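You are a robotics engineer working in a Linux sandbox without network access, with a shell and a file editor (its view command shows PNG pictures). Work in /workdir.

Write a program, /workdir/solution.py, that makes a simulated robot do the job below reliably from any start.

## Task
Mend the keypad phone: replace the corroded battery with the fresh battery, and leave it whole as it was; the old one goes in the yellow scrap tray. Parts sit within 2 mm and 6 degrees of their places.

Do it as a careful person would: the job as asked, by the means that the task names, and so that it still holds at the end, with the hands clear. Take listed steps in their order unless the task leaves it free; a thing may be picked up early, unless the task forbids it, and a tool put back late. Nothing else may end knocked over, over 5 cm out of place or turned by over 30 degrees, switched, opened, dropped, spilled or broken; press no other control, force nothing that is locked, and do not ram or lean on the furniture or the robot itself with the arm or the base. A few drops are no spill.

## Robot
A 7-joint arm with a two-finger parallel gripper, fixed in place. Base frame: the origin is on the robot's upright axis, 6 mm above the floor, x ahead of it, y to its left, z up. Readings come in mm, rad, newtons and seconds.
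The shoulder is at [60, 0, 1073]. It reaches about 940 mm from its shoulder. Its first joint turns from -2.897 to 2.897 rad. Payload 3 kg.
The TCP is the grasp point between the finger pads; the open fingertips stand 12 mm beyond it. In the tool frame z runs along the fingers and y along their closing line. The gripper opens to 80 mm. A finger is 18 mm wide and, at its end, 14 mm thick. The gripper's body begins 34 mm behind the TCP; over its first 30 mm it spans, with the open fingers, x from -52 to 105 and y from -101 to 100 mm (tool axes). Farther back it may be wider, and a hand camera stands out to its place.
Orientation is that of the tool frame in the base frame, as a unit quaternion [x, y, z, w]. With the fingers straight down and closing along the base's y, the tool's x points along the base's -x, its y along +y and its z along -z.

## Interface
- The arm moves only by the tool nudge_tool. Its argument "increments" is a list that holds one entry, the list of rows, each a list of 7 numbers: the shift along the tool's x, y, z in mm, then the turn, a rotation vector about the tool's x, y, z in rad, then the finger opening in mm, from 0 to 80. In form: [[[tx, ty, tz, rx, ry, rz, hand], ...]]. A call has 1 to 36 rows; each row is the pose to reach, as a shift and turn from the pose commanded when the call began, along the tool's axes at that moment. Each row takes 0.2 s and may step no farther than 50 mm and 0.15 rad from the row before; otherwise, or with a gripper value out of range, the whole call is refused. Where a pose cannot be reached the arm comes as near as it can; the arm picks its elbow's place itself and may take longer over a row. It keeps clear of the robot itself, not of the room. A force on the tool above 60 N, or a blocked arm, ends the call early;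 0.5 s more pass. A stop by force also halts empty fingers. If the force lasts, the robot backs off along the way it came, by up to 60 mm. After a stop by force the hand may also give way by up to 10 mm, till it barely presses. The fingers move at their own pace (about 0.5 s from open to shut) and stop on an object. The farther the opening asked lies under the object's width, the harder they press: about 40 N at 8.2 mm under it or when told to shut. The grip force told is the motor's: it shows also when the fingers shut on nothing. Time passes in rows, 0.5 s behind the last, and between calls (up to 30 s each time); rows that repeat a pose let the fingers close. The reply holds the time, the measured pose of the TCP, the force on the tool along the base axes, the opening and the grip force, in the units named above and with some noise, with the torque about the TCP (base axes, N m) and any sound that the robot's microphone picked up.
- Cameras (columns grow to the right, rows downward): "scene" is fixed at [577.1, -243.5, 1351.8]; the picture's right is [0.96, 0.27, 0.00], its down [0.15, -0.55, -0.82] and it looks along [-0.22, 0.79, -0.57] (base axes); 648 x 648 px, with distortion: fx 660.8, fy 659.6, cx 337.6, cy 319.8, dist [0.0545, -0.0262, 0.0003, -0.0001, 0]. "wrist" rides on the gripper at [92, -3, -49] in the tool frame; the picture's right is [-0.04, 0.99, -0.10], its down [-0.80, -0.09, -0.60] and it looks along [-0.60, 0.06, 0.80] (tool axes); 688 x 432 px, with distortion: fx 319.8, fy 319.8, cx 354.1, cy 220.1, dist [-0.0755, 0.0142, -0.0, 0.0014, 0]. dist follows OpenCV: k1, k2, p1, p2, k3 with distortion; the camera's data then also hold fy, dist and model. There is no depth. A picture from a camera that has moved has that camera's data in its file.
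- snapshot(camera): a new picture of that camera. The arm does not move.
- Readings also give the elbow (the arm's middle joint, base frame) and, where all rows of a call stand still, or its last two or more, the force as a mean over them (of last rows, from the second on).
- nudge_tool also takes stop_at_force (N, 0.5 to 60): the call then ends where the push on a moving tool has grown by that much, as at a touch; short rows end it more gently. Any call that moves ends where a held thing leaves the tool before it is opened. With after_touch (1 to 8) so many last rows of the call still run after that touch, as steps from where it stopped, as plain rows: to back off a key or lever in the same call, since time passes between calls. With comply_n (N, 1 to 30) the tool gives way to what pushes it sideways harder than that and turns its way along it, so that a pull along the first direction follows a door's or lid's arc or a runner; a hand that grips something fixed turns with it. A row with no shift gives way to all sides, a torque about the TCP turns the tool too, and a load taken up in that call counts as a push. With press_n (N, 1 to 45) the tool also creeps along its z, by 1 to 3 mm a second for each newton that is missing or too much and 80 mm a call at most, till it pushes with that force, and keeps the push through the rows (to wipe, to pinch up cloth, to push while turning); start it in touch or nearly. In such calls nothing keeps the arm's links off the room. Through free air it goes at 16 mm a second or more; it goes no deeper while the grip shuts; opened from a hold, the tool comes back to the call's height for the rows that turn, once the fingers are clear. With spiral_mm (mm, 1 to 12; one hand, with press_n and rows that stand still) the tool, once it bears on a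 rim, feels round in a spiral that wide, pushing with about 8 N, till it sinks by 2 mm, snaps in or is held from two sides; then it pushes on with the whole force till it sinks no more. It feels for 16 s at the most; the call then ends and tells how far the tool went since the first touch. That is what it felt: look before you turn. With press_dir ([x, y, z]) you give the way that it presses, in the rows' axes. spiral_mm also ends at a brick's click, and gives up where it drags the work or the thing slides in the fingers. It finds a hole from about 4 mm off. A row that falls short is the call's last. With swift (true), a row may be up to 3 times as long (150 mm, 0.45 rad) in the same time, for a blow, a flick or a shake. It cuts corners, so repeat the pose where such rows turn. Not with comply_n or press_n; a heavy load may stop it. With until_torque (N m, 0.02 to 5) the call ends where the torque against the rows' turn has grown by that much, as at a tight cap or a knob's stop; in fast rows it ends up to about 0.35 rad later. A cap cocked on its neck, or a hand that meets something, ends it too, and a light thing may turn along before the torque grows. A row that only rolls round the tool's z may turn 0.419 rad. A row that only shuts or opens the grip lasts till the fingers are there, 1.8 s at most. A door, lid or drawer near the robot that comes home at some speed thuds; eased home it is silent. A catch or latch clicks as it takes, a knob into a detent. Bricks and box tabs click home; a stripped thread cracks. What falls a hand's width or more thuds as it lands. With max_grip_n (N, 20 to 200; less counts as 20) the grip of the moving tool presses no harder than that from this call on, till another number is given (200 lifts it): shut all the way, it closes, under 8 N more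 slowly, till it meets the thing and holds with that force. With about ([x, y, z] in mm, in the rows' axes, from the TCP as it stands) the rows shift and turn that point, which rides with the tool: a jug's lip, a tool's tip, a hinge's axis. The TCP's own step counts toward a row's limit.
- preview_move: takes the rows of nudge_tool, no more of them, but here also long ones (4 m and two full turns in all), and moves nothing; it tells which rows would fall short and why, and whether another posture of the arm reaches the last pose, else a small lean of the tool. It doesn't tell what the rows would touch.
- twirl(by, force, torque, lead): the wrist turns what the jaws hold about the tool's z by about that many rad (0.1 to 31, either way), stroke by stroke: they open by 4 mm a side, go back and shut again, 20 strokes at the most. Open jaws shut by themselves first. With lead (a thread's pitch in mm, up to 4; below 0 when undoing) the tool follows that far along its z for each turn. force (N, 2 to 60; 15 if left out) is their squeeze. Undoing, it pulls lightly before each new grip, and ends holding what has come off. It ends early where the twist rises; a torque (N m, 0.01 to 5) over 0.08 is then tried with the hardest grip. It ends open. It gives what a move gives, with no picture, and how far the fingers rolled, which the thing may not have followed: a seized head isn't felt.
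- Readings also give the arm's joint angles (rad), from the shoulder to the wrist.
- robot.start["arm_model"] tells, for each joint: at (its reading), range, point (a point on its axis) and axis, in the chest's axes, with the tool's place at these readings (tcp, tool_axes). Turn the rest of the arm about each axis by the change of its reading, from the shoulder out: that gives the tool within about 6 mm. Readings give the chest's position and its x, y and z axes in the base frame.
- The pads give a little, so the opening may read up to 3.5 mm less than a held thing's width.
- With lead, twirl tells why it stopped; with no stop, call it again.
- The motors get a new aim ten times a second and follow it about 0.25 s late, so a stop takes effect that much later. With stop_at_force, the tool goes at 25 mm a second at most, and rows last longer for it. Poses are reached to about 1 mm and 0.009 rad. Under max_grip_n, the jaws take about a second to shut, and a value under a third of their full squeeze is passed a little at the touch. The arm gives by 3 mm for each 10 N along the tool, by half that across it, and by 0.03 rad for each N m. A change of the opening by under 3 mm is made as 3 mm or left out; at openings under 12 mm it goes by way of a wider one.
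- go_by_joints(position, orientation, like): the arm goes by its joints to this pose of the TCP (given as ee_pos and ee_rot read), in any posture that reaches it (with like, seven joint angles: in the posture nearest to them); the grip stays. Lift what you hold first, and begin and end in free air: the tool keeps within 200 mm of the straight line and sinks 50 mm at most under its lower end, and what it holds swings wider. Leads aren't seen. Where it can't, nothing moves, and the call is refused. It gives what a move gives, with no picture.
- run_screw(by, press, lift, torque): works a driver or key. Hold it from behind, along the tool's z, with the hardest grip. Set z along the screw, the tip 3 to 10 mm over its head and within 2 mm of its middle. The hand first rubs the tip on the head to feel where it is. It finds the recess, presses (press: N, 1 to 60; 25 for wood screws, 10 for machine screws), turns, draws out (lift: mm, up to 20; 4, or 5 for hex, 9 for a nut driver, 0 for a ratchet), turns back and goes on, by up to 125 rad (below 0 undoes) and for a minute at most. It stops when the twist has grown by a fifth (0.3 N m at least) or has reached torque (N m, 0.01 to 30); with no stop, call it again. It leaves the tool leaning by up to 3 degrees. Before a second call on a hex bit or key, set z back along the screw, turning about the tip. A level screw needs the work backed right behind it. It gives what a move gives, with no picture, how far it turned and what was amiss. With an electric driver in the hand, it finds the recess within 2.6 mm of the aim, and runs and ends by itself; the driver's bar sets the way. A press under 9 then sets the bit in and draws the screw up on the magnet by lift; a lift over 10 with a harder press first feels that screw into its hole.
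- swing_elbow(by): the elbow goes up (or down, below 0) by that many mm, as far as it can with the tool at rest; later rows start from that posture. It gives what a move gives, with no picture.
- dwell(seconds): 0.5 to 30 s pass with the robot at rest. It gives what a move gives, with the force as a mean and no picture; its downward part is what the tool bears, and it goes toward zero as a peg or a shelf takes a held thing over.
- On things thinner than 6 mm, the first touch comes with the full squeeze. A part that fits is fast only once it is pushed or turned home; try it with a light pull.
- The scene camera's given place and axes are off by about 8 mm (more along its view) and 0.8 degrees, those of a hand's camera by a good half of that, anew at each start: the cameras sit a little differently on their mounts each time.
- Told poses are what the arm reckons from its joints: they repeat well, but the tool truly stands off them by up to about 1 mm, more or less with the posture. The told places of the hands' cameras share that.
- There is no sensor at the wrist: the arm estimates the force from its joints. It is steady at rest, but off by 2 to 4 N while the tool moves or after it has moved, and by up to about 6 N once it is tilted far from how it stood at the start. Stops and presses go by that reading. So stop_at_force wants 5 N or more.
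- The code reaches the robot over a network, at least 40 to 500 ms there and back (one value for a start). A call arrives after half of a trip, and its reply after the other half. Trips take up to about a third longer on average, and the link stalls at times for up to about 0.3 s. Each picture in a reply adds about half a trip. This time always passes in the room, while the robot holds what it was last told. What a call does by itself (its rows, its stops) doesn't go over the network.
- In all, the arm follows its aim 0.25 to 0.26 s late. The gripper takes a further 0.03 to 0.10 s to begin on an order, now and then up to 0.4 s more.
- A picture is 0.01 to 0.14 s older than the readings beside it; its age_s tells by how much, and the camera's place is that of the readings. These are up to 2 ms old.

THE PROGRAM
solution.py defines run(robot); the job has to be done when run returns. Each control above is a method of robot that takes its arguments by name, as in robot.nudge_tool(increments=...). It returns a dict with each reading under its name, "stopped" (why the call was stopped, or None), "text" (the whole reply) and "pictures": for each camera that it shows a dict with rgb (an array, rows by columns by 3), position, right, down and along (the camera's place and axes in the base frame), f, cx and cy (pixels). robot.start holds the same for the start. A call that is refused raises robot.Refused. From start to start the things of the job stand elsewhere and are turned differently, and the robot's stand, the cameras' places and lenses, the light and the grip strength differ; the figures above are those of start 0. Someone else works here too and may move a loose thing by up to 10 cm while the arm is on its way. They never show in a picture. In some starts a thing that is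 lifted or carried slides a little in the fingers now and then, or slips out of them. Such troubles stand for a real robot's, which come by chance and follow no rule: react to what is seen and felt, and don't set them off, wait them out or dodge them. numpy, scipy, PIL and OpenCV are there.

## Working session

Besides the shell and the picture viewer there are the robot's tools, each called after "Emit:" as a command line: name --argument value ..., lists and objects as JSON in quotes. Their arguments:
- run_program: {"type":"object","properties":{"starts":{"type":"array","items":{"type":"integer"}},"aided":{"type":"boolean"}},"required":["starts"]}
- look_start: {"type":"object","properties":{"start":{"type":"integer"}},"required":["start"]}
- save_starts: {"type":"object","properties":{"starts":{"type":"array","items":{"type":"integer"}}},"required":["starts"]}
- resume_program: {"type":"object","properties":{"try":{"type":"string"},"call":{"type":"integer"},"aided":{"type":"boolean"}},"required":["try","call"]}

Start 0 reads:
time: 0.0
ee_pos: [49.2, 410.2, 988.8]
ee_rot: [0.0, 1.0, 0.0, 0.0]
wrist_force: [0.0, 0.0, 0.0]
ft_torque: [0.0, 0.0, 0.0]
gripper_width: 80.0
grasp_force: 0.1
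joint angles: [1.145, -0.33, 0.459, 2.62, 0.195, 0.827, 1.449]
elbow: [13.0, -14.0, 1395.9]
chest position: [-0.0, 0.2, 1072.9]
chest axes: [[1.0, 0.0, 0.0], [0.0, 1.0, 0.0], [0.0, 0.0, 1.0]]
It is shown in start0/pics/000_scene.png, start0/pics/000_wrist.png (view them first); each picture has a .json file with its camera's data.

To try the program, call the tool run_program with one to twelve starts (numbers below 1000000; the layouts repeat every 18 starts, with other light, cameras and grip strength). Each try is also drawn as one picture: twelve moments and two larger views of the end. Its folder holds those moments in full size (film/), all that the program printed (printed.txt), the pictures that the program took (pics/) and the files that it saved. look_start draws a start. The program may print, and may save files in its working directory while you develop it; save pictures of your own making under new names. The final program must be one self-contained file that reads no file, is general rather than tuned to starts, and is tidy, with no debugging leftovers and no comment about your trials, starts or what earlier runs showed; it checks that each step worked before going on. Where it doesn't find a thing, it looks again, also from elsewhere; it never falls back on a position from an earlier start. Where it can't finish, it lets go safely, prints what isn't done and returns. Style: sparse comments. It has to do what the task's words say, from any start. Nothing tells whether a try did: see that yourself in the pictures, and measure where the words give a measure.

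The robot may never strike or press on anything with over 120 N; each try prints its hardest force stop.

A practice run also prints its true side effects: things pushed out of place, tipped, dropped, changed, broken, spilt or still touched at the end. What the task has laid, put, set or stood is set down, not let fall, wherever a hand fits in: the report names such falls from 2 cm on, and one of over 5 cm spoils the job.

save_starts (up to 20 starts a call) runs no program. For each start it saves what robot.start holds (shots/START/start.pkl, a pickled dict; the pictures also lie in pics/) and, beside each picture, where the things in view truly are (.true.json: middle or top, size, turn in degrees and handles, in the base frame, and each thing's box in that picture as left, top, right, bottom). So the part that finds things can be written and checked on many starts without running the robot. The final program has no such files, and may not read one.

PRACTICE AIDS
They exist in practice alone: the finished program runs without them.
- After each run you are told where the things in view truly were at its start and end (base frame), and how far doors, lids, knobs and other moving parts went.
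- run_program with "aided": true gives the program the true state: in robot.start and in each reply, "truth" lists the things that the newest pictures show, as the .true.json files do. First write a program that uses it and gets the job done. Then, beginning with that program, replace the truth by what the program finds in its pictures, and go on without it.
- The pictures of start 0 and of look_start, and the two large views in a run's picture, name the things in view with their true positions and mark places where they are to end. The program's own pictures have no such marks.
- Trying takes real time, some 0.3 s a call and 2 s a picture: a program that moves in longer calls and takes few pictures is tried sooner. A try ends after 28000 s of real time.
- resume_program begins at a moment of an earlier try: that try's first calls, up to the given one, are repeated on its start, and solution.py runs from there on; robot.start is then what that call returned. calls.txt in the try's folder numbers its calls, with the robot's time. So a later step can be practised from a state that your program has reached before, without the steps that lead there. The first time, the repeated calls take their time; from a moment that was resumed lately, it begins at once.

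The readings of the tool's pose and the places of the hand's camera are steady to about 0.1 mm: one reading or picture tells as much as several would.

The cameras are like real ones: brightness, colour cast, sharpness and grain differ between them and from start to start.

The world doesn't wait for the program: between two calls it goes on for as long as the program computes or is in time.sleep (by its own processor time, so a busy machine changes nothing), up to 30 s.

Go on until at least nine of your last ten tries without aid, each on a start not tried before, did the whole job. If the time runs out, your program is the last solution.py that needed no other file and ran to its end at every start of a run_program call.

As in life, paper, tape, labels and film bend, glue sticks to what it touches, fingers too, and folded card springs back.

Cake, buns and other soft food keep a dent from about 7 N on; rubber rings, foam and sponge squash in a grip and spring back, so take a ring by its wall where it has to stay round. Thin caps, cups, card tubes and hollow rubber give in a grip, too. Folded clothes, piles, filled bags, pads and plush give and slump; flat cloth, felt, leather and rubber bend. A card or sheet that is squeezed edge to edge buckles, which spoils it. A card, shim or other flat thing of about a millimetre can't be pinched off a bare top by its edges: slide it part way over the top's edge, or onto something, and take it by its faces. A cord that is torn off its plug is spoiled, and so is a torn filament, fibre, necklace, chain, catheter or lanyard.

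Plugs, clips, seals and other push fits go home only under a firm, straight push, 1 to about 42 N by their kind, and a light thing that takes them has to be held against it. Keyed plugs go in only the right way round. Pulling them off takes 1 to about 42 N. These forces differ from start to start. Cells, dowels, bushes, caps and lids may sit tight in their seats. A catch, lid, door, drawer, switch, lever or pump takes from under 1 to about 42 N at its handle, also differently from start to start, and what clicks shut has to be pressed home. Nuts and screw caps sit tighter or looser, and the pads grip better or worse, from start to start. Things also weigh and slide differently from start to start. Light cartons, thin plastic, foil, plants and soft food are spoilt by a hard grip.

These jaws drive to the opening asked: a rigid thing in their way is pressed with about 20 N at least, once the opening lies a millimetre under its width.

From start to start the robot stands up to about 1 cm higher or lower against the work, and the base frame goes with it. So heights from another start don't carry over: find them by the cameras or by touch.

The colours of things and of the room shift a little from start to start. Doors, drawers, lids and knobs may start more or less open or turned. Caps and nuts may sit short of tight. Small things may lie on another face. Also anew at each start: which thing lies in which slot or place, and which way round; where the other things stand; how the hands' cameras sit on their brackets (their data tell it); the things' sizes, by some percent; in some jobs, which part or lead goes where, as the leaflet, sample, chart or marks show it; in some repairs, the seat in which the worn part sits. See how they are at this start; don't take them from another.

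```bash
cd /workdir; ls -laR . | head -50; cat start0/pics/*.json; nproc; free -g; python3 -c "import cv2, scipy, numpy; print(cv2.__version__, scipy.__version__, numpy.__version__)"
```

```text
.:
total 16
drwxr-xr-x  4 agent agent 4096 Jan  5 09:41 .
drwxr-xr-x 22 root  root  4096 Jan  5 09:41 ..
drwxr-xr-x  2 agent agent 4096 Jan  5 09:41 pics
drwxr-xr-x  3 agent agent 4096 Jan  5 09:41 start0

./pics:
total 8
drwxr-xr-x 2 agent agent 4096 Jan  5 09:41 .
drwxr-xr-x 4 agent agent 4096 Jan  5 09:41 ..

./start0:
total 12
drwxr-xr-x 3 agent agent 4096 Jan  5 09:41 .
drwxr-xr-x 4 agent agent 4096 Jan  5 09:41 ..
drwxr-xr-x 2 agent agent 4096 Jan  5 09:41 pics

./start0/pics:
total 936
drwxr-xr-x 2 agent agent   4096 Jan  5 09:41 .
drwxr-xr-x 3 agent agent   4096 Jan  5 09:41 ..
-rw-r--r-- 1 agent agent    274 Jan  1  1970 000_scene.json
-rw-r--r-- 1 agent agent 536103 Jan  1  1970 000_scene.png
-rw-r--r-- 1 agent agent    271 Jan  1  1970 000_wrist.json
-rw-r--r-- 1 agent agent 402356 Jan  1  1970 000_wrist.png
{"position": [577.1, -243.5, 1351.8], "right": [0.9628, 0.2703, 0.0], "down": [0.1536, -0.547, -0.8229], "along": [-0.2224, 0.7923, -0.5681], "f": 660.8, "cx": 337.6, "cy": 319.8, "fy": 659.6, "dist": [0.0545, -0.0262, 0.0003, -0.0001, 0], "model": "radial", "age_s": 0.088}{"position": [-42.4, 408.3, 1036.9], "right": [0.0418, 0.9937, 0.1038], "down": [0.7966, -0.0959, 0.5968], "along": [0.603, 0.0577, -0.7957], "f": 319.8, "cx": 354.1, "cy": 220.1, "fy": 319.8, "dist": [-0.0755, 0.0142, -0.0, 0.0014, 0], "model": "radial", "age_s": 0.082}2
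               total        used        free      shared  buff/cache   available
Mem:               3           0           3           0           0           3
Swap:              0           0           0
4.12.0 1.16.1 2.3.5
```

View /workdir/start0/pics/000_scene.png

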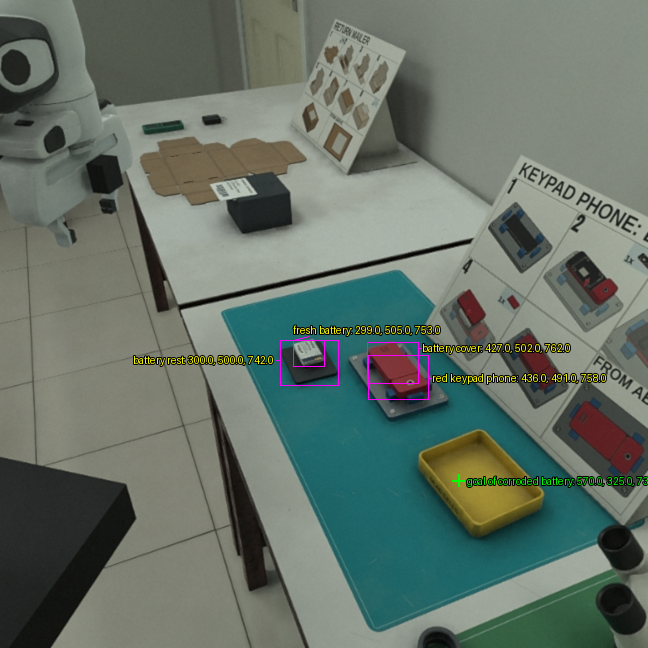

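View /workdir/start0/pics/000_wrist.png

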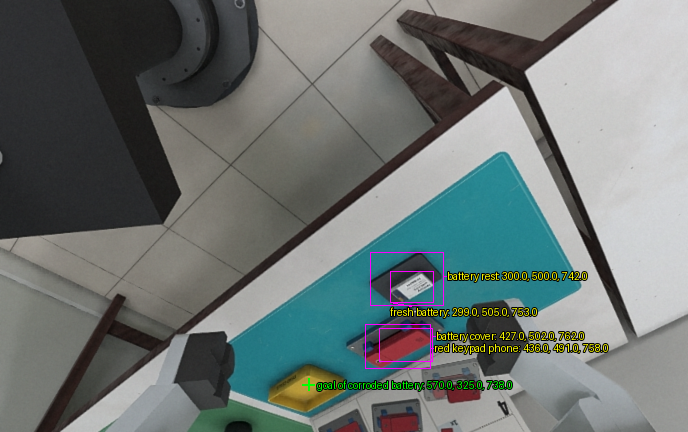

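Emit:
save_starts --starts '[0,1,2,3,4,5,6,7,8,9,10,11,12,13,14,15,16,17]'

```text
shots/0: start.pkl, pics/000_scene.true.json, pics/000_wrist.true.json
shots/1: start.pkl, pics/000_scene.true.json, pics/000_wrist.true.json
shots/2: start.pkl, pics/000_scene.true.json, pics/000_wrist.true.json
shots/3: start.pkl, pics/000_scene.true.json, pics/000_wrist.true.json
shots/4: start.pkl, pics/000_scene.true.json, pics/000_wrist.true.json
shots/5: start.pkl, pics/000_scene.true.json, pics/000_wrist.true.json
shots/6: start.pkl, pics/000_scene.true.json, pics/000_wrist.true.json
shots/7: start.pkl, pics/000_scene.true.json, pics/000_wrist.true.json
shots/8: start.pkl, pics/000_scene.true.json, pics/000_wrist.true.json
shots/9: start.pkl, pics/000_scene.true.json, pics/000_wrist.true.json
shots/10: start.pkl, pics/000_scene.true.json, pics/000_wrist.true.json
shots/11: start.pkl, pics/000_scene.true.json, pics/000_wrist.true.json
shots/12: start.pkl, pics/000_scene.true.json, pics/000_wrist.true.json
shots/13: start.pkl, pics/000_scene.true.json, pics/000_wrist.true.json
shots/14: start.pkl, pics/000_scene.true.json, pics/000_wrist.true.json
shots/15: start.pkl, pics/000_scene.true.json, pics/000_wrist.true.json
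shots/16: start.pkl, pics/000_scene.true.json, pics/000_wrist.true.json
shots/17: start.pkl, pics/000_scene.true.json, pics/000_wrist.true.json
```

Emit:
look_start --start 1

```text
time: 0.0
ee_pos: [377.6, 301.3, 1062.2]
ee_rot: [0.0, 1.0, 0.0, 0.0]
wrist_force: [0.0, 0.0, 0.0]
ft_torque: [0.0, 0.0, 0.0]
gripper_width: 80.1
grasp_force: 0.1
joint angles: [0.759, -0.319, 0.0, 2.438, 0.0, 1.023, 0.759]
elbow: [45.0, -13.9, 1398.9]
chest position: [0.0, -0.0, 1073.1]
chest axes: [[1.0, 0.0001, 0.0], [-0.0001, 1.0, 0.0], [0.0, 0.0, 1.0]]
pictures: runs/002_start1/pics/000_scene.png, runs/002_start1/pics/000_wrist.png
```

```bash
cd /workdir; ls shots/0 shots/0/pics; cat shots/0/pics/*.true.json; python3 -c "
import pickle
d=pickle.load(open('shots/0/start.pkl','rb'))
for k,v in d.items():
    if k!='pictures': print(k,v)
for k,v in d['pictures'].items():
    print(k,{a:b for a,b in v.items() if a!='rgb'})
"
python3 -c "
import pickle,json,numpy as np,cv2
S=[];W=[]
for i in range(18):
    d=pickle.load(open(f'shots/{i}/start.pkl','rb'))
    print(i,d['ee_pos'],d['pictures']['scene']['position'],d['pictures']['scene']['rgb'].shape,d['pictures']['wrist']['rgb'].shape)
    S.append(cv2.resize(d['pictures']['scene']['rgb'],(648,648))[...,::-1]);W.append(cv2.resize(d['pictures']['wrist']['rgb'],(688,432))[...,::-1])
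for j in range(3):
    cv2.imwrite(f'pics/sc{j}.png',np.vstack([np.hstack(S[6*j:6*j+3]),np.hstack(S[6*j+3:6*j+6])]))
for j in range(2):
    cv2.imwrite(f'pics/wr{j}.png',np.vstack([np.hstack(W[9*j+3*k:9*j+3*k+3]) for k in range(3)]))
"
```

```text
shots/0:
pics
start.pkl

shots/0/pics:
000_scene.json
000_scene.png
000_scene.true.json
000_wrist.json
000_wrist.png
000_wrist.true.json
{"time_s": 0.0, "things": [{"name": "fresh battery", "centre": [299.0, 505.0, 753.0], "size": [51.0, 33.0, 5.0], "yaw": -53.0, "tilt": 0, "foot_top_z": [750.0, 755.0], "box": [293, 340, 324, 366]}, {"name": "red keypad phone", "centre": [436.0, 491.0, 758.0], "size": [108.0, 46.0, 14.0], "yaw": -52.0, "tilt": 0, "foot_top_z": [752.0, 765.0], "box": [368, 355, 428, 399]}, {"name": "battery cover", "centre": [427.0, 502.0, 762.0], "size": [79.0, 46.0, 7.0], "yaw": -52.0, "tilt": 0, "foot_top_z": [758.0, 765.0], "box": [367, 342, 418, 383]}, {"name": "scrap", "top": [570.0, 325.0, 738.0], "size": [116.0, 91.0], "yaw": -47.0}, {"name": "battery rest", "centre": [300.0, 500.0, 742.0], "size": [86.0, 66.0, 16.0], "yaw": -54.0, "tilt": 0, "foot_top_z": [734.0, 750.0], "box": [280, 340, 338, 385]}]}{"time_s": 0.0, "things": [{"name": "fresh battery", "centre": [299.0, 505.0, 753.0], "size": [51.0, 33.0, 5.0], "yaw": -53.0, "tilt": 0, "foot_top_z": [750.0, 755.0], "box": [390, 271, 433, 302]}, {"name": "red keypad phone", "centre": [436.0, 491.0, 758.0], "size": [108.0, 46.0, 14.0], "yaw": -52.0, "tilt": 0, "foot_top_z": [752.0, 765.0], "box": [365, 324, 430, 368]}, {"name": "battery cover", "centre": [427.0, 502.0, 762.0], "size": [79.0, 46.0, 7.0], "yaw": -52.0, "tilt": 0, "foot_top_z": [758.0, 765.0], "box": [379, 328, 432, 361]}, {"name": "scrap", "top": [570.0, 325.0, 738.0], "size": [116.0, 91.0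], "yaw": -47.0}, {"name": "battery rest", "centre": [300.0, 500.0, 742.0], "size": [86.0, 66.0, 16.0], "yaw": -54.0, "tilt": 0, "foot_top_z": [734.0, 750.0], "box": [370, 252, 443, 305]}]}stopped None
text time: 0.0
ee_pos: [49.2, 410.2, 988.8]
ee_rot: [0.0, 1.0, 0.0, 0.0]
wrist_force: [0.0, 0.0, 0.0]
ft_torque: [0.0, 0.0, 0.0]
gripper_width: 80.0
grasp_force: 0.1
joint angles: [1.145, -0.33, 0.459, 2.62, 0.195, 0.827, 1.449]
elbow: [13.0, -14.0, 1395.9]
chest position: [-0.0, 0.2, 1072.9]
chest axes: [[1.0, 0.0, 0.0], [0.0, 1.0, 0.0], [0.0, 0.0, 1.0]]
time 0.0
ee_pos [49.2, 410.2, 988.8]
ee_rot [0.0, 1.0, 0.0, 0.0]
wrist_force [0.0, 0.0, 0.0]
ft_torque [0.0, 0.0, 0.0]
gripper_width 80.0
grasp_force 0.1
joint angles [1.145, -0.33, 0.459, 2.62, 0.195, 0.827, 1.449]
elbow [13.0, -14.0, 1395.9]
chest position [-0.0, 0.2, 1072.9]
chest axes [[1.0, 0.0, 0.0], [0.0, 1.0, 0.0], [0.0, 0.0, 1.0]]
arm_model {'at': [1.14511, -0.32917, 0.45902, 2.62026, 0.19583, 0.82781, 1.44932], 'range': [[-2.86234, 2.86234], [-1.72788, 1.72788], [-2.86234, 2.86234], [0.10472, 3.03687], [-2.86234, 2.86234], [-0.57596, 3.12414], [-3.64774, 2.07694]], 'point': [[60.0, 0.0, 0.0], [60.0, 0.0, 0.0], [17.8, -93.0, 299.0], [13.4, -14.2, 322.9], [38.4, 322.9, 122.9], [38.4, 322.9, 122.9], [49.1, 410.2, 15.9]], 'axis': [[0.0, 0.0, 1.0], [-0.9107, 0.413, 0.0], [-0.1335, -0.2944, 0.9463], [-0.9896, -0.0116, -0.1433], [0.0893, 0.7313, -0.6762], [-0.9926, 0.1213, 0.0001], [0.0, 0.0003, -1.0]], 'slides': [False, False, False, False, False, False, False], 'tcp': [49.1, 410.3, -84.1], 'tool_axes': [[-1.0, 0.0, 0.0], [0.0, 1.0, 0.0003], [0.0, 0.0003, -1.0]]}
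scene {'position': array([ 577.1, -243.5, 1351.8]), 'right': array([0.9628, 0.2703, 0.    ]), 'down': array([ 0.1536, -0.547 , -0.8229]), 'along': array([-0.2224,  0.7923, -0.5681]), 'f': 660.8, 'cx': 337.6, 'cy': 319.8, 'fy': 659.6, 'dist': array([ 0.0545, -0.0262,  0.0003, -0.0001,  0.    ]), 'model': 'radial', 'age_s': 0.088}
wrist {'position': array([ -42.4,  408.3, 1036.9]), 'right': array([0.0418, 0.9937, 0.1038]), 'down': array([ 0.7966, -0.0959,  0.5968]), 'along': array([ 0.603 ,  0.0577, -0.7957]), 'f': 319.8, 'cx': 354.1, 'cy': 220.1, 'fy': 319.8, 'dist': array([-0.0755,  0.0142, -0.    ,  0.0014,  0.    ]), 'model': 'radial', 'age_s': 0.082}
0 [49.2, 410.2, 988.8] [ 577.1 -243.5 1351.8] (648, 648, 3) (432, 688, 3)
1 [377.6, 301.3, 1062.2] [-157.6  654.1 1555.8] (648, 648, 3) (432, 688, 3)
2 [413.2, -254.6, 1048.2] [ 847.1  204.  1409.5] (648, 648, 3) (432, 688, 3)
3 [164.9, 519.8, 1030.6] [ 387.6 -297.2 1665.2] (648, 648, 3) (432, 688, 3)
4 [216.6, 348.4, 1072.9] [-351.3  445.6 1296.8] (648, 648, 3) (432, 688, 3)
5 [-28.0, 493.1, 1046.1] [-289.5  771.9 1542.9] (648, 648, 3) (432, 688, 3)
6 [233.6, 385.6, 1021.8] [-283.9  802.  1496.1] (648, 648, 3) (432, 688, 3)
7 [77.2, 441.5, 1097.0] [ 701.3 -154.1 1344.5] (648, 648, 3) (432, 688, 3)
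8 [513.3, 221.3, 1029.3] [-270.8  974.1 1403.3] (648, 648, 3) (432, 688, 3)
9 [-26.4, 413.8, 992.2] [ 413.6 -157.5 1452.5] (648, 648, 3) (432, 688, 3)
10 [89.7, 544.7, 1001.6] [ 396.2 -142.3 1377.2] (648, 648, 3) (432, 688, 3)
11 [470.7, 270.8, 1071.7] [-375.9  736.2 1425.1] (648, 648, 3) (432, 688, 3)
12 [416.1, 182.6, 1063.5] [-612.5  673.5 1466.9] (648, 648, 3) (432, 688, 3)
13 [30.3, 403.3, 1074.5] [ 802.7 -381.2 1534.1] (648, 648, 3) (432, 688, 3)
14 [219.9, 459.8, 1033.4] [ 643.4  -58.9 1340.9] (648, 648, 3) (432, 688, 3)
15 [38.0, 553.0, 1057.9] [ 621.9   39.1 1528. ] (648, 648, 3) (432, 688, 3)
16 [-135.1, 527.5, 1010.9] [ 425.4  -80.7 1342. ] (648, 648, 3) (432, 688, 3)
17 [265.2, 391.0, 1055.9] [1021.7  -91.6 1549.8] (648, 648, 3) (432, 688, 3)
```

View /workdir/pics/sc0.png

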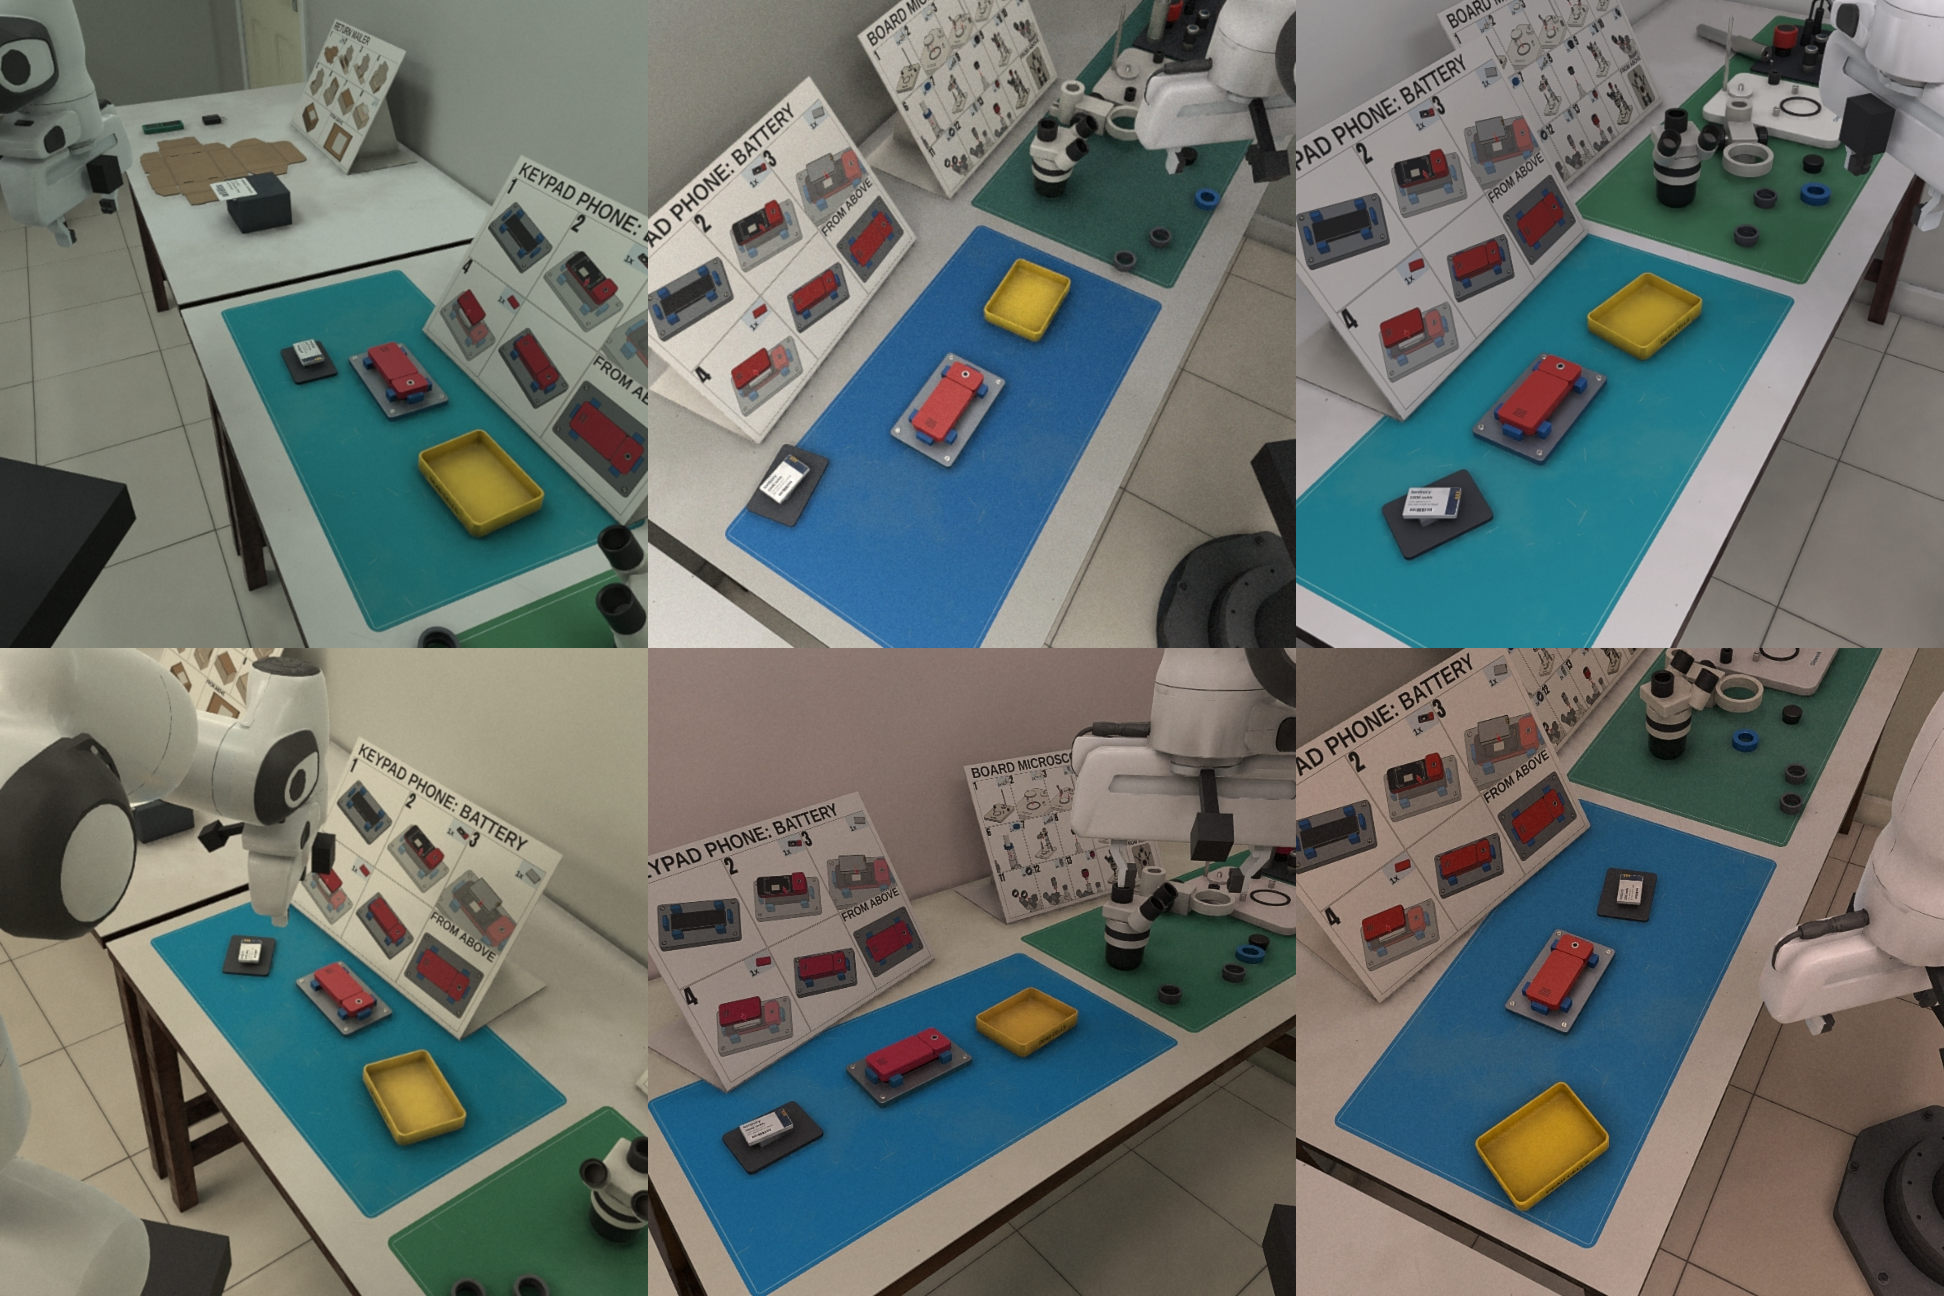

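View /workdir/pics/sc1.png

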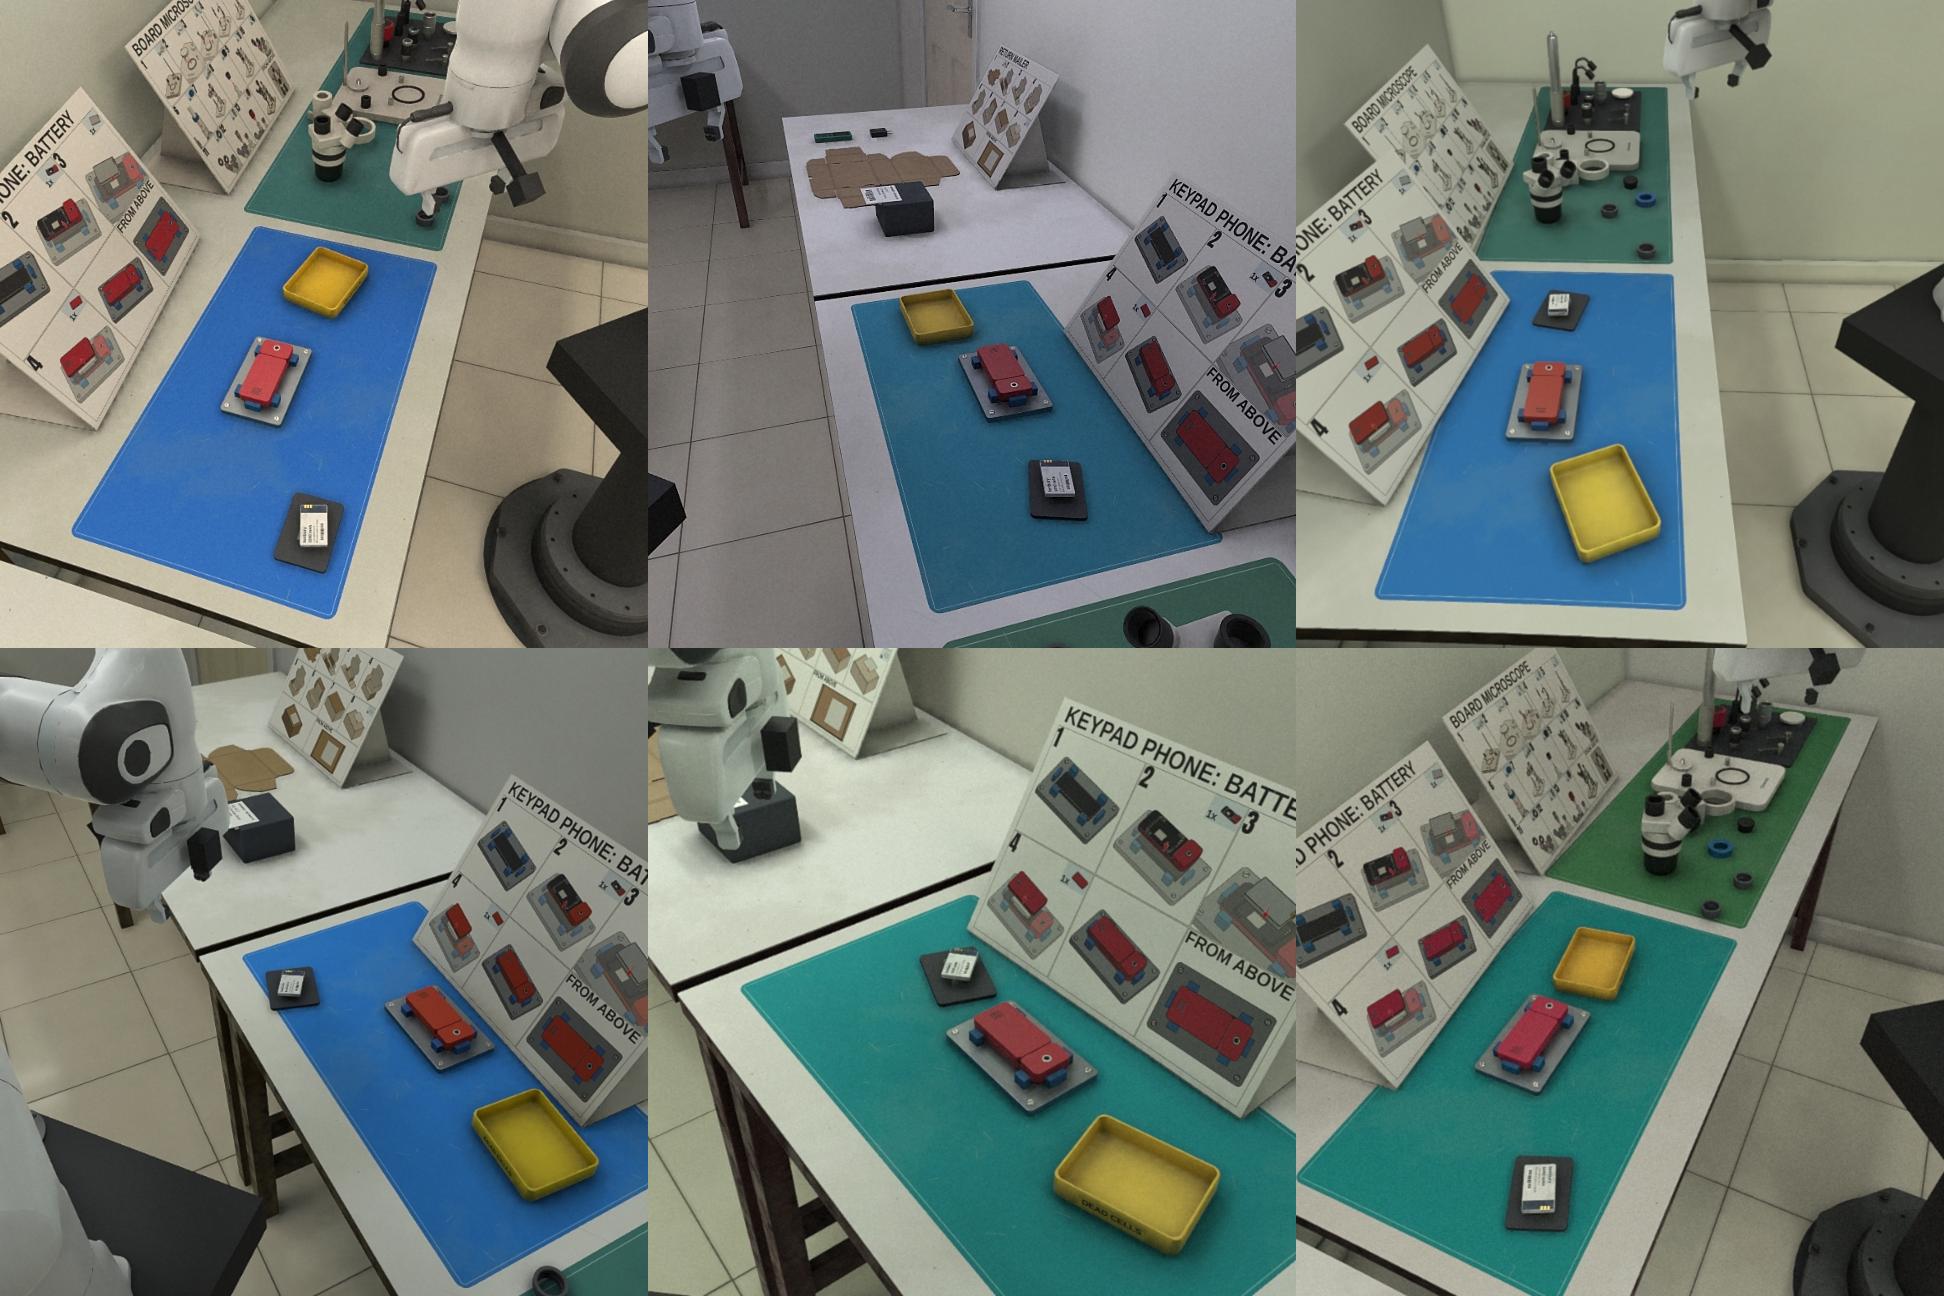

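View /workdir/pics/sc2.png

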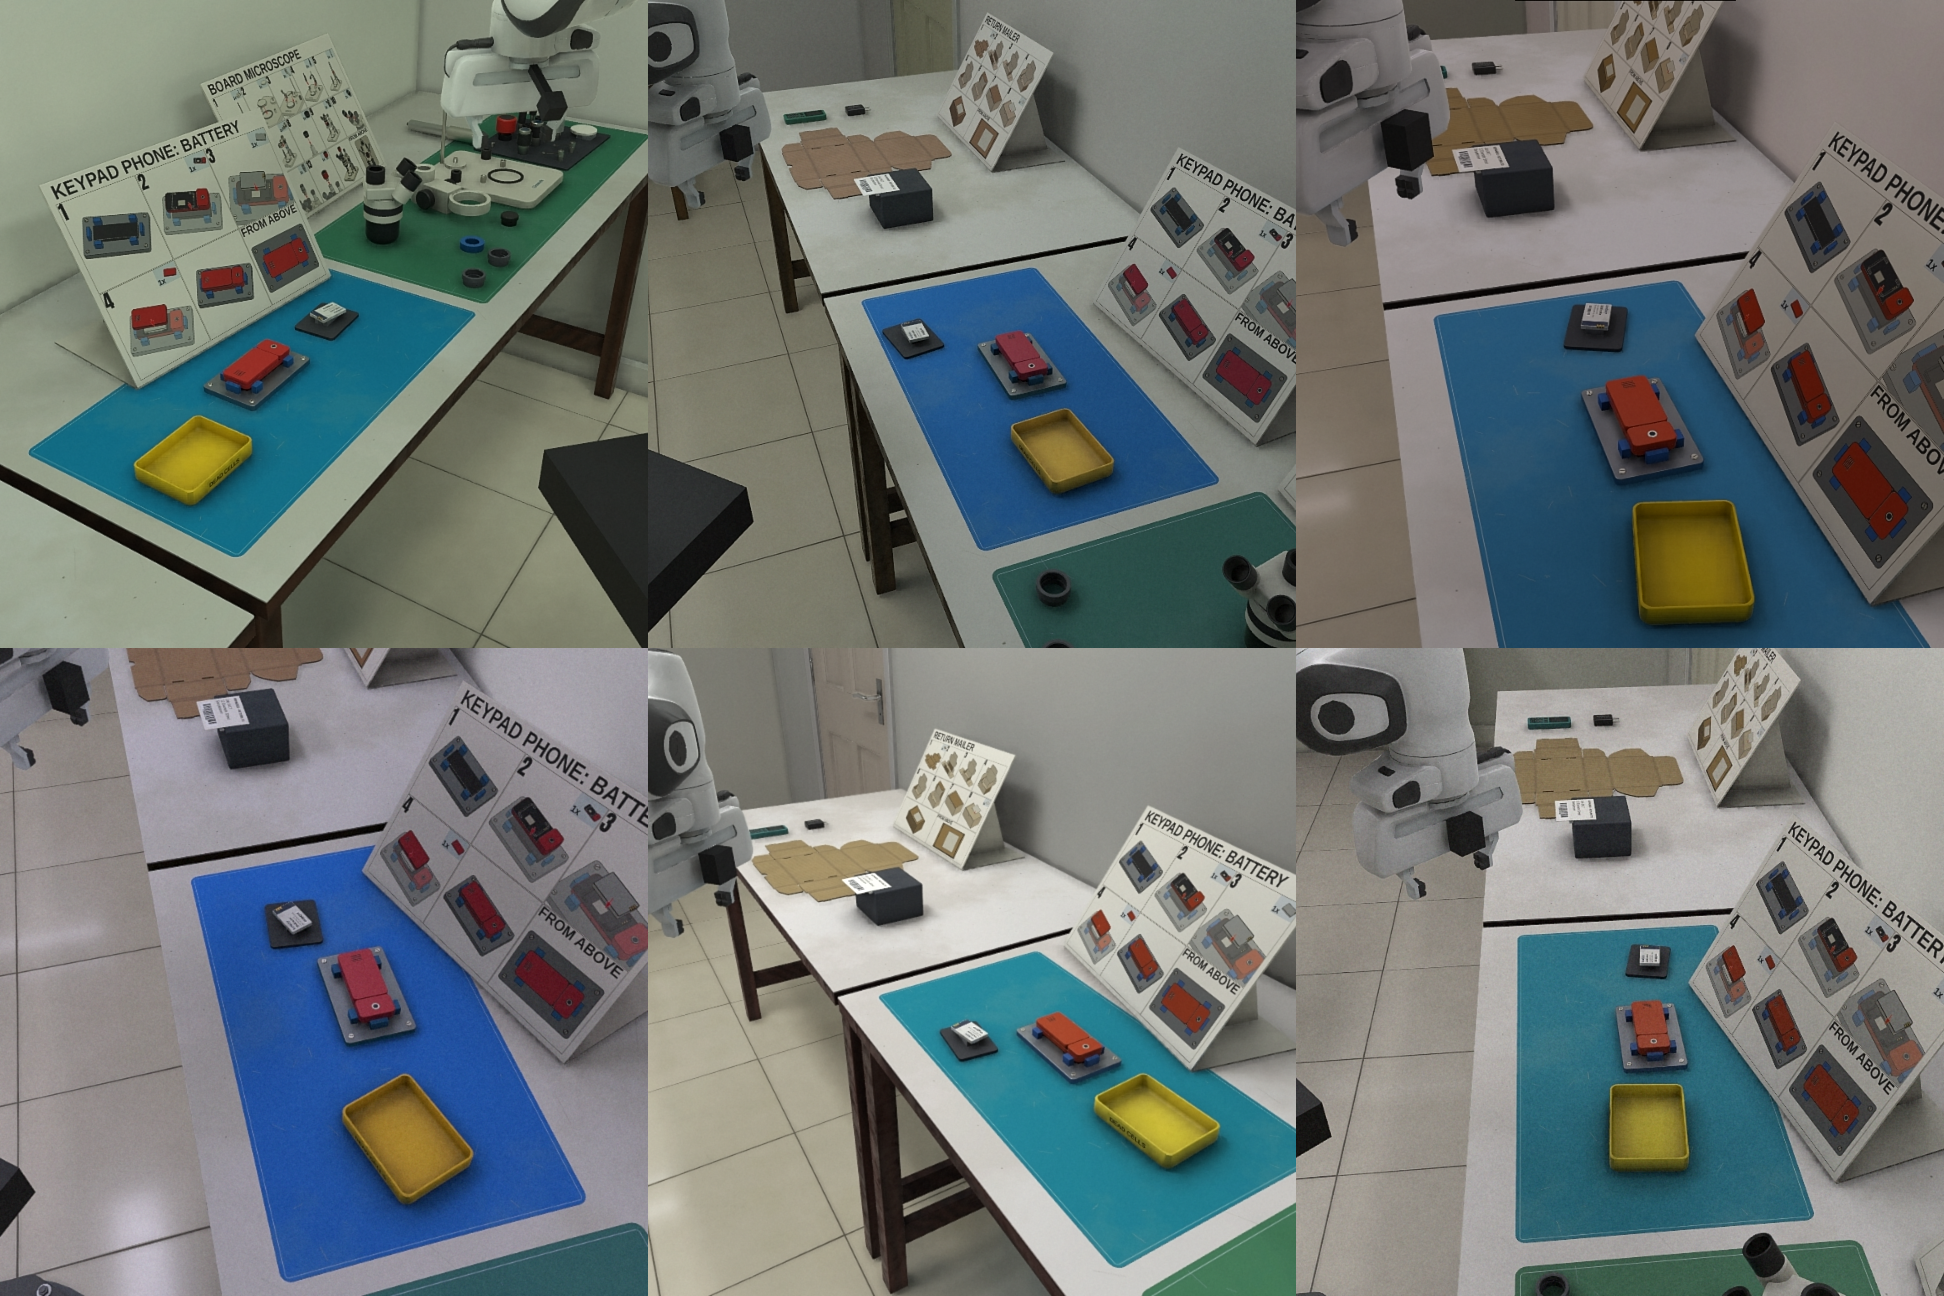

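```bash
cd /workdir; python3 -c "
import json
for i in range(18):
    t={}
    for c in ['scene','wrist']:
        for x in json.load(open(f'shots/{i}/pics/000_{c}.true.json'))['things']: t[x['name']]=x
    print(i)
    for n,x in t.items(): print('   ',n,x.get('centre',x.get('top')),x['size'],x['yaw'],x.get('foot_top_z'))
"
```

```text
0
    fresh battery [299.0, 505.0, 753.0] [51.0, 33.0, 5.0] -53.0 [750.0, 755.0]
    red keypad phone [436.0, 491.0, 758.0] [108.0, 46.0, 14.0] -52.0 [752.0, 765.0]
    battery cover [427.0, 502.0, 762.0] [79.0, 46.0, 7.0] -52.0 [758.0, 765.0]
    scrap [570.0, 325.0, 738.0] [116.0, 91.0] -47.0 None
    battery rest [300.0, 500.0, 742.0] [86.0, 66.0, 16.0] -54.0 [734.0, 750.0]
1
    fresh battery [201.0, 851.0, 754.0] [54.0, 35.0, 6.0] -42.0 [751.0, 757.0]
    red keypad phone [277.0, 631.0, 762.0] [114.0, 49.0, 14.0] -39.0 [755.0, 770.0]
    battery cover [265.0, 641.0, 766.0] [84.0, 49.0, 7.0] -39.0 [762.0, 770.0]
    scrap [443.0, 489.0, 741.0] [116.0, 90.0] -37.0 None
    eye cup [541.0, 245.0, 745.0] [36.0, 36.0, 17.0] -10.0 [737.0, 754.0]
    yellow scrap tray [443.0, 489.0, 749.0] [122.0, 95.0, 25.0] -37.0 [737.0, 762.0]
    optical head [688.0, 387.0, 808.0] [93.0, 99.0, 142.0] -28.0 [737.0, 879.0]
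    stop collar [619.0, 135.0, 744.0] [41.0, 41.0, 14.0] -7.0 [737.0, 751.0]
2
    fresh battery [839.0, -310.0, 754.0] [51.0, 33.0, 5.0] 157.0 [751.0, 757.0]
    red keypad phone [696.0, -407.0, 760.0] [108.0, 46.0, 14.0] -141.0 [753.0, 767.0]
    battery cover [707.0, -398.0, 764.0] [79.0, 46.0, 7.0] -141.0 [760.0, 767.0]
    scrap [527.0, -501.0, 740.0] [119.0, 90.0] -152.0 None
    yellow scrap tray [527.0, -501.0, 748.0] [125.0, 96.0, 24.0] -152.0 [736.0, 760.0]
3
    fresh battery [53.0, 694.0, 763.0] [49.0, 31.0, 5.0] 100.0 [761.0, 766.0]
    red keypad phone [217.0, 635.0, 770.0] [104.0, 44.0, 13.0] -44.0 [763.0, 776.0]
    battery cover [207.0, 644.0, 773.0] [76.0, 44.0, 7.0] -44.0 [770.0, 776.0]
    scrap [348.0, 461.0, 750.0] [122.0, 93.0] -57.0 None
    yellow scrap tray [348.0, 461.0, 759.0] [128.0, 99.0, 25.0] -57.0 [746.0, 771.0]
    battery rest [50.0, 699.0, 753.0] [91.0, 74.0, 14.0] -83.0 [746.0, 761.0]
    leaflet [297.0, 795.0, 879.0] [420.0, 193.0, 265.0] -39.0 [746.0, 1012.0]
4
    fresh battery [182.0, 770.0, 751.0] [51.0, 33.0, 5.0] -47.0 [748.0, 754.0]
    red keypad phone [330.0, 639.0, 758.0] [108.0, 46.0, 14.0] -43.0 [751.0, 764.0]
    battery cover [320.0, 649.0, 761.0] [79.0, 46.0, 7.0] -43.0 [758.0, 764.0]
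    scrap [446.0, 493.0, 737.0] [116.0, 91.0] -38.0 None
    yellow scrap tray [446.0, 493.0, 745.0] [122.0, 97.0, 24.0] -38.0 [733.0, 757.0]
5
    fresh battery [393.0, 574.0, 760.0] [51.0, 33.0, 5.0] -22.0 [757.0, 762.0]
    red keypad phone [275.0, 702.0, 767.0] [108.0, 46.0, 14.0] -41.0 [760.0, 774.0]
    battery cover [264.0, 711.0, 770.0] [79.0, 46.0, 7.0] -41.0 [767.0, 774.0]
    scrap [55.0, 772.0, 747.0] [118.0, 88.0] -67.0 None
    yellow scrap tray [55.0, 772.0, 755.0] [123.0, 94.0, 25.0] -67.0 [743.0, 768.0]
6
    fresh battery [38.0, 675.0, 750.0] [51.0, 33.0, 5.0] -24.0 [747.0, 753.0]
    red keypad phone [276.0, 645.0, 757.0] [107.0, 46.0, 14.0] -42.0 [751.0, 764.0]
    battery cover [265.0, 654.0, 761.0] [79.0, 46.0, 7.0] -42.0 [757.0, 764.0]
    scrap [421.0, 485.0, 737.0] [118.0, 93.0] -54.0 None
    yellow scrap tray [421.0, 485.0, 746.0] [123.0, 99.0, 25.0] -54.0 [733.0, 758.0]
    eye cup [503.0, 249.0, 742.0] [36.0, 36.0, 17.0] -64.0 [733.0, 751.0]
7
    fresh battery [599.0, 395.0, 763.0] [54.0, 35.0, 6.0] 115.0 [760.0, 766.0]
    red keypad phone [470.0, 558.0, 772.0] [115.0, 49.0, 15.0] -51.0 [765.0, 779.0]
    battery cover [460.0, 570.0, 776.0] [84.0, 49.0, 7.0] -51.0 [772.0, 779.0]
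    scrap [305.0, 671.0, 750.0] [122.0, 94.0] 131.0 None
8
    fresh battery [454.0, 589.0, 761.0] [51.0, 33.0, 5.0] 145.0 [758.0, 763.0]
    red keypad phone [285.0, 712.0, 768.0] [108.0, 46.0, 14.0] -38.0 [761.0, 775.0]
    battery cover [274.0, 721.0, 771.0] [79.0, 46.0, 7.0] -38.0 [768.0, 775.0]
    scrap [96.0, 742.0, 748.0] [124.0, 94.0] -14.0 None
    eye cup [673.0, 334.0, 753.0] [37.0, 37.0, 18.0] 5.0 [744.0, 762.0]
    stop collar [669.0, 242.0, 751.0] [45.0, 45.0, 14.0] -45.0 [744.0, 758.0]
    optical head [724.0, 442.0, 809.0] [85.0, 91.0, 130.0] -81.0 [744.0, 874.0]
    focus arm [851.0, 319.0, 775.0] [80.0, 178.0, 63.0] -33.0 [744.0, 806.0]
9
    fresh battery [41.0, 552.0, 754.0] [52.0, 34.0, 5.0] 107.0 [751.0, 757.0]
    red keypad phone [270.0, 558.0, 762.0] [111.0, 47.0, 14.0] -40.0 [755.0, 769.0]
    battery cover [259.0, 567.0, 765.0] [81.0, 47.0, 7.0] -40.0 [762.0, 769.0]
    scrap [433.0, 403.0, 741.0] [119.0, 93.0] -44.0 None
    battery rest [39.0, 557.0, 744.0] [87.0, 74.0, 14.0] -58.0 [737.0, 751.0]
10
    fresh battery [265.0, 664.0, 751.0] [52.0, 33.0, 5.0] 86.0 [748.0, 754.0]
    red keypad phone [348.0, 532.0, 758.0] [110.0, 47.0, 14.0] -46.0 [751.0, 765.0]
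    battery cover [338.0, 543.0, 761.0] [80.0, 47.0, 7.0] -46.0 [758.0, 765.0]
    scrap [468.0, 373.0, 737.0] [118.0, 88.0] -27.0 None
    battery rest [262.0, 660.0, 741.0] [97.0, 71.0, 15.0] -66.0 [733.0, 748.0]
    leaflet [481.0, 683.0, 866.0] [420.0, 193.0, 265.0] -42.0 [733.0, 999.0]
11
    fresh battery [5.0, 716.0, 756.0] [55.0, 35.0, 6.0] 167.0 [753.0, 758.0]
    red keypad phone [230.0, 684.0, 763.0] [115.0, 49.0, 15.0] -39.0 [755.0, 770.0]
    battery cover [218.0, 694.0, 766.0] [84.0, 49.0, 7.0] -39.0 [763.0, 770.0]
    scrap [358.0, 568.0, 741.0] [123.0, 90.0] -30.0 None
    optical head [591.0, 375.0, 808.0] [94.0, 100.0, 143.0] -23.0 [737.0, 880.0]
    eye cup [444.0, 348.0, 745.0] [35.0, 35.0, 17.0] -52.0 [737.0, 754.0]
    stop collar [620.0, 263.0, 744.0] [47.0, 47.0, 14.0] -42.0 [737.0, 751.0]
    focus arm [739.0, 282.0, 771.0] [87.0, 196.0, 69.0] 13.0 [737.0, 806.0]
12
    fresh battery [534.0, 409.0, 757.0] [49.0, 32.0, 5.0] 120.0 [754.0, 759.0]
    red keypad phone [410.0, 541.0, 763.0] [104.0, 45.0, 13.0] -46.0 [757.0, 770.0]
    battery cover [401.0, 551.0, 767.0] [76.0, 45.0, 7.0] -46.0 [763.0, 770.0]
    scrap [238.0, 647.0, 744.0] [115.0, 89.0] -47.0 None
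    eye cup [655.0, 73.0, 750.0] [39.0, 39.0, 19.0] -75.0 [740.0, 759.0]
    battery rest [531.0, 412.0, 747.0] [88.0, 70.0, 14.0] -43.0 [740.0, 754.0]
    stop collar [720.0, 98.0, 747.0] [44.0, 44.0, 13.0] -57.0 [740.0, 753.0]
13
    fresh battery [192.0, 612.0, 758.0] [52.0, 33.0, 5.0] 136.0 [755.0, 760.0]
    red keypad phone [380.0, 616.0, 765.0] [110.0, 47.0, 14.0] -44.0 [758.0, 772.0]
    battery cover [370.0, 626.0, 769.0] [80.0, 47.0, 7.0] -44.0 [765.0, 772.0]
    scrap [513.0, 451.0, 744.0] [122.0, 89.0] -39.0 None
    battery rest [188.0, 610.0, 748.0] [94.0, 73.0, 14.0] -34.0 [740.0, 755.0]
14
    fresh battery [296.0, 745.0, 765.0] [52.0, 34.0, 5.0] -73.0 [763.0, 768.0]
    red keypad phone [418.0, 579.0, 774.0] [111.0, 47.0, 14.0] -52.0 [767.0, 781.0]
    battery cover [409.0, 591.0, 777.0] [81.0, 47.0, 7.0] -52.0 [774.0, 781.0]
    scrap [525.0, 422.0, 752.0] [115.0, 90.0] -65.0 None
    battery rest [298.0, 741.0, 756.0] [96.0, 73.0, 14.0] -73.0 [749.0, 763.0]
    yellow scrap tray [525.0, 422.0, 761.0] [120.0, 96.0, 24.0] -65.0 [749.0, 773.0]
15
    fresh battery [259.0, 680.0, 757.0] [52.0, 33.0, 5.0] 152.0 [754.0, 760.0]
    red keypad phone [406.0, 608.0, 765.0] [110.0, 47.0, 14.0] -48.0 [758.0, 772.0]
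    battery cover [396.0, 619.0, 768.0] [80.0, 47.0, 7.0] -48.0 [765.0, 772.0]
    scrap [533.0, 435.0, 744.0] [121.0, 91.0] -31.0 None
    battery rest [260.0, 682.0, 747.0] [87.0, 75.0, 14.0] -55.0 [740.0, 754.0]
16
    fresh battery [144.0, 732.0, 763.0] [51.0, 33.0, 5.0] 148.0 [760.0, 765.0]
    red keypad phone [292.0, 761.0, 769.0] [108.0, 46.0, 14.0] -41.0 [762.0, 776.0]
    battery cover [281.0, 770.0, 773.0] [79.0, 46.0, 7.0] -41.0 [769.0, 776.0]
    scrap [432.0, 633.0, 749.0] [124.0, 92.0] -36.0 None
    battery rest [144.0, 728.0, 752.0] [86.0, 65.0, 15.0] -47.0 [745.0, 760.0]
17
    fresh battery [254.0, 745.0, 757.0] [49.0, 31.0, 5.0] 133.0 [754.0, 759.0]
    red keypad phone [381.0, 610.0, 763.0] [103.0, 44.0, 13.0] -40.0 [756.0, 769.0]
    battery cover [370.0, 619.0, 766.0] [76.0, 44.0, 7.0] -40.0 [763.0, 769.0]
    scrap [504.0, 475.0, 743.0] [123.0, 89.0] -45.0 None
    yellow scrap tray [504.0, 475.0, 752.0] [129.0, 95.0, 25.0] -45.0 [739.0, 765.0]
```

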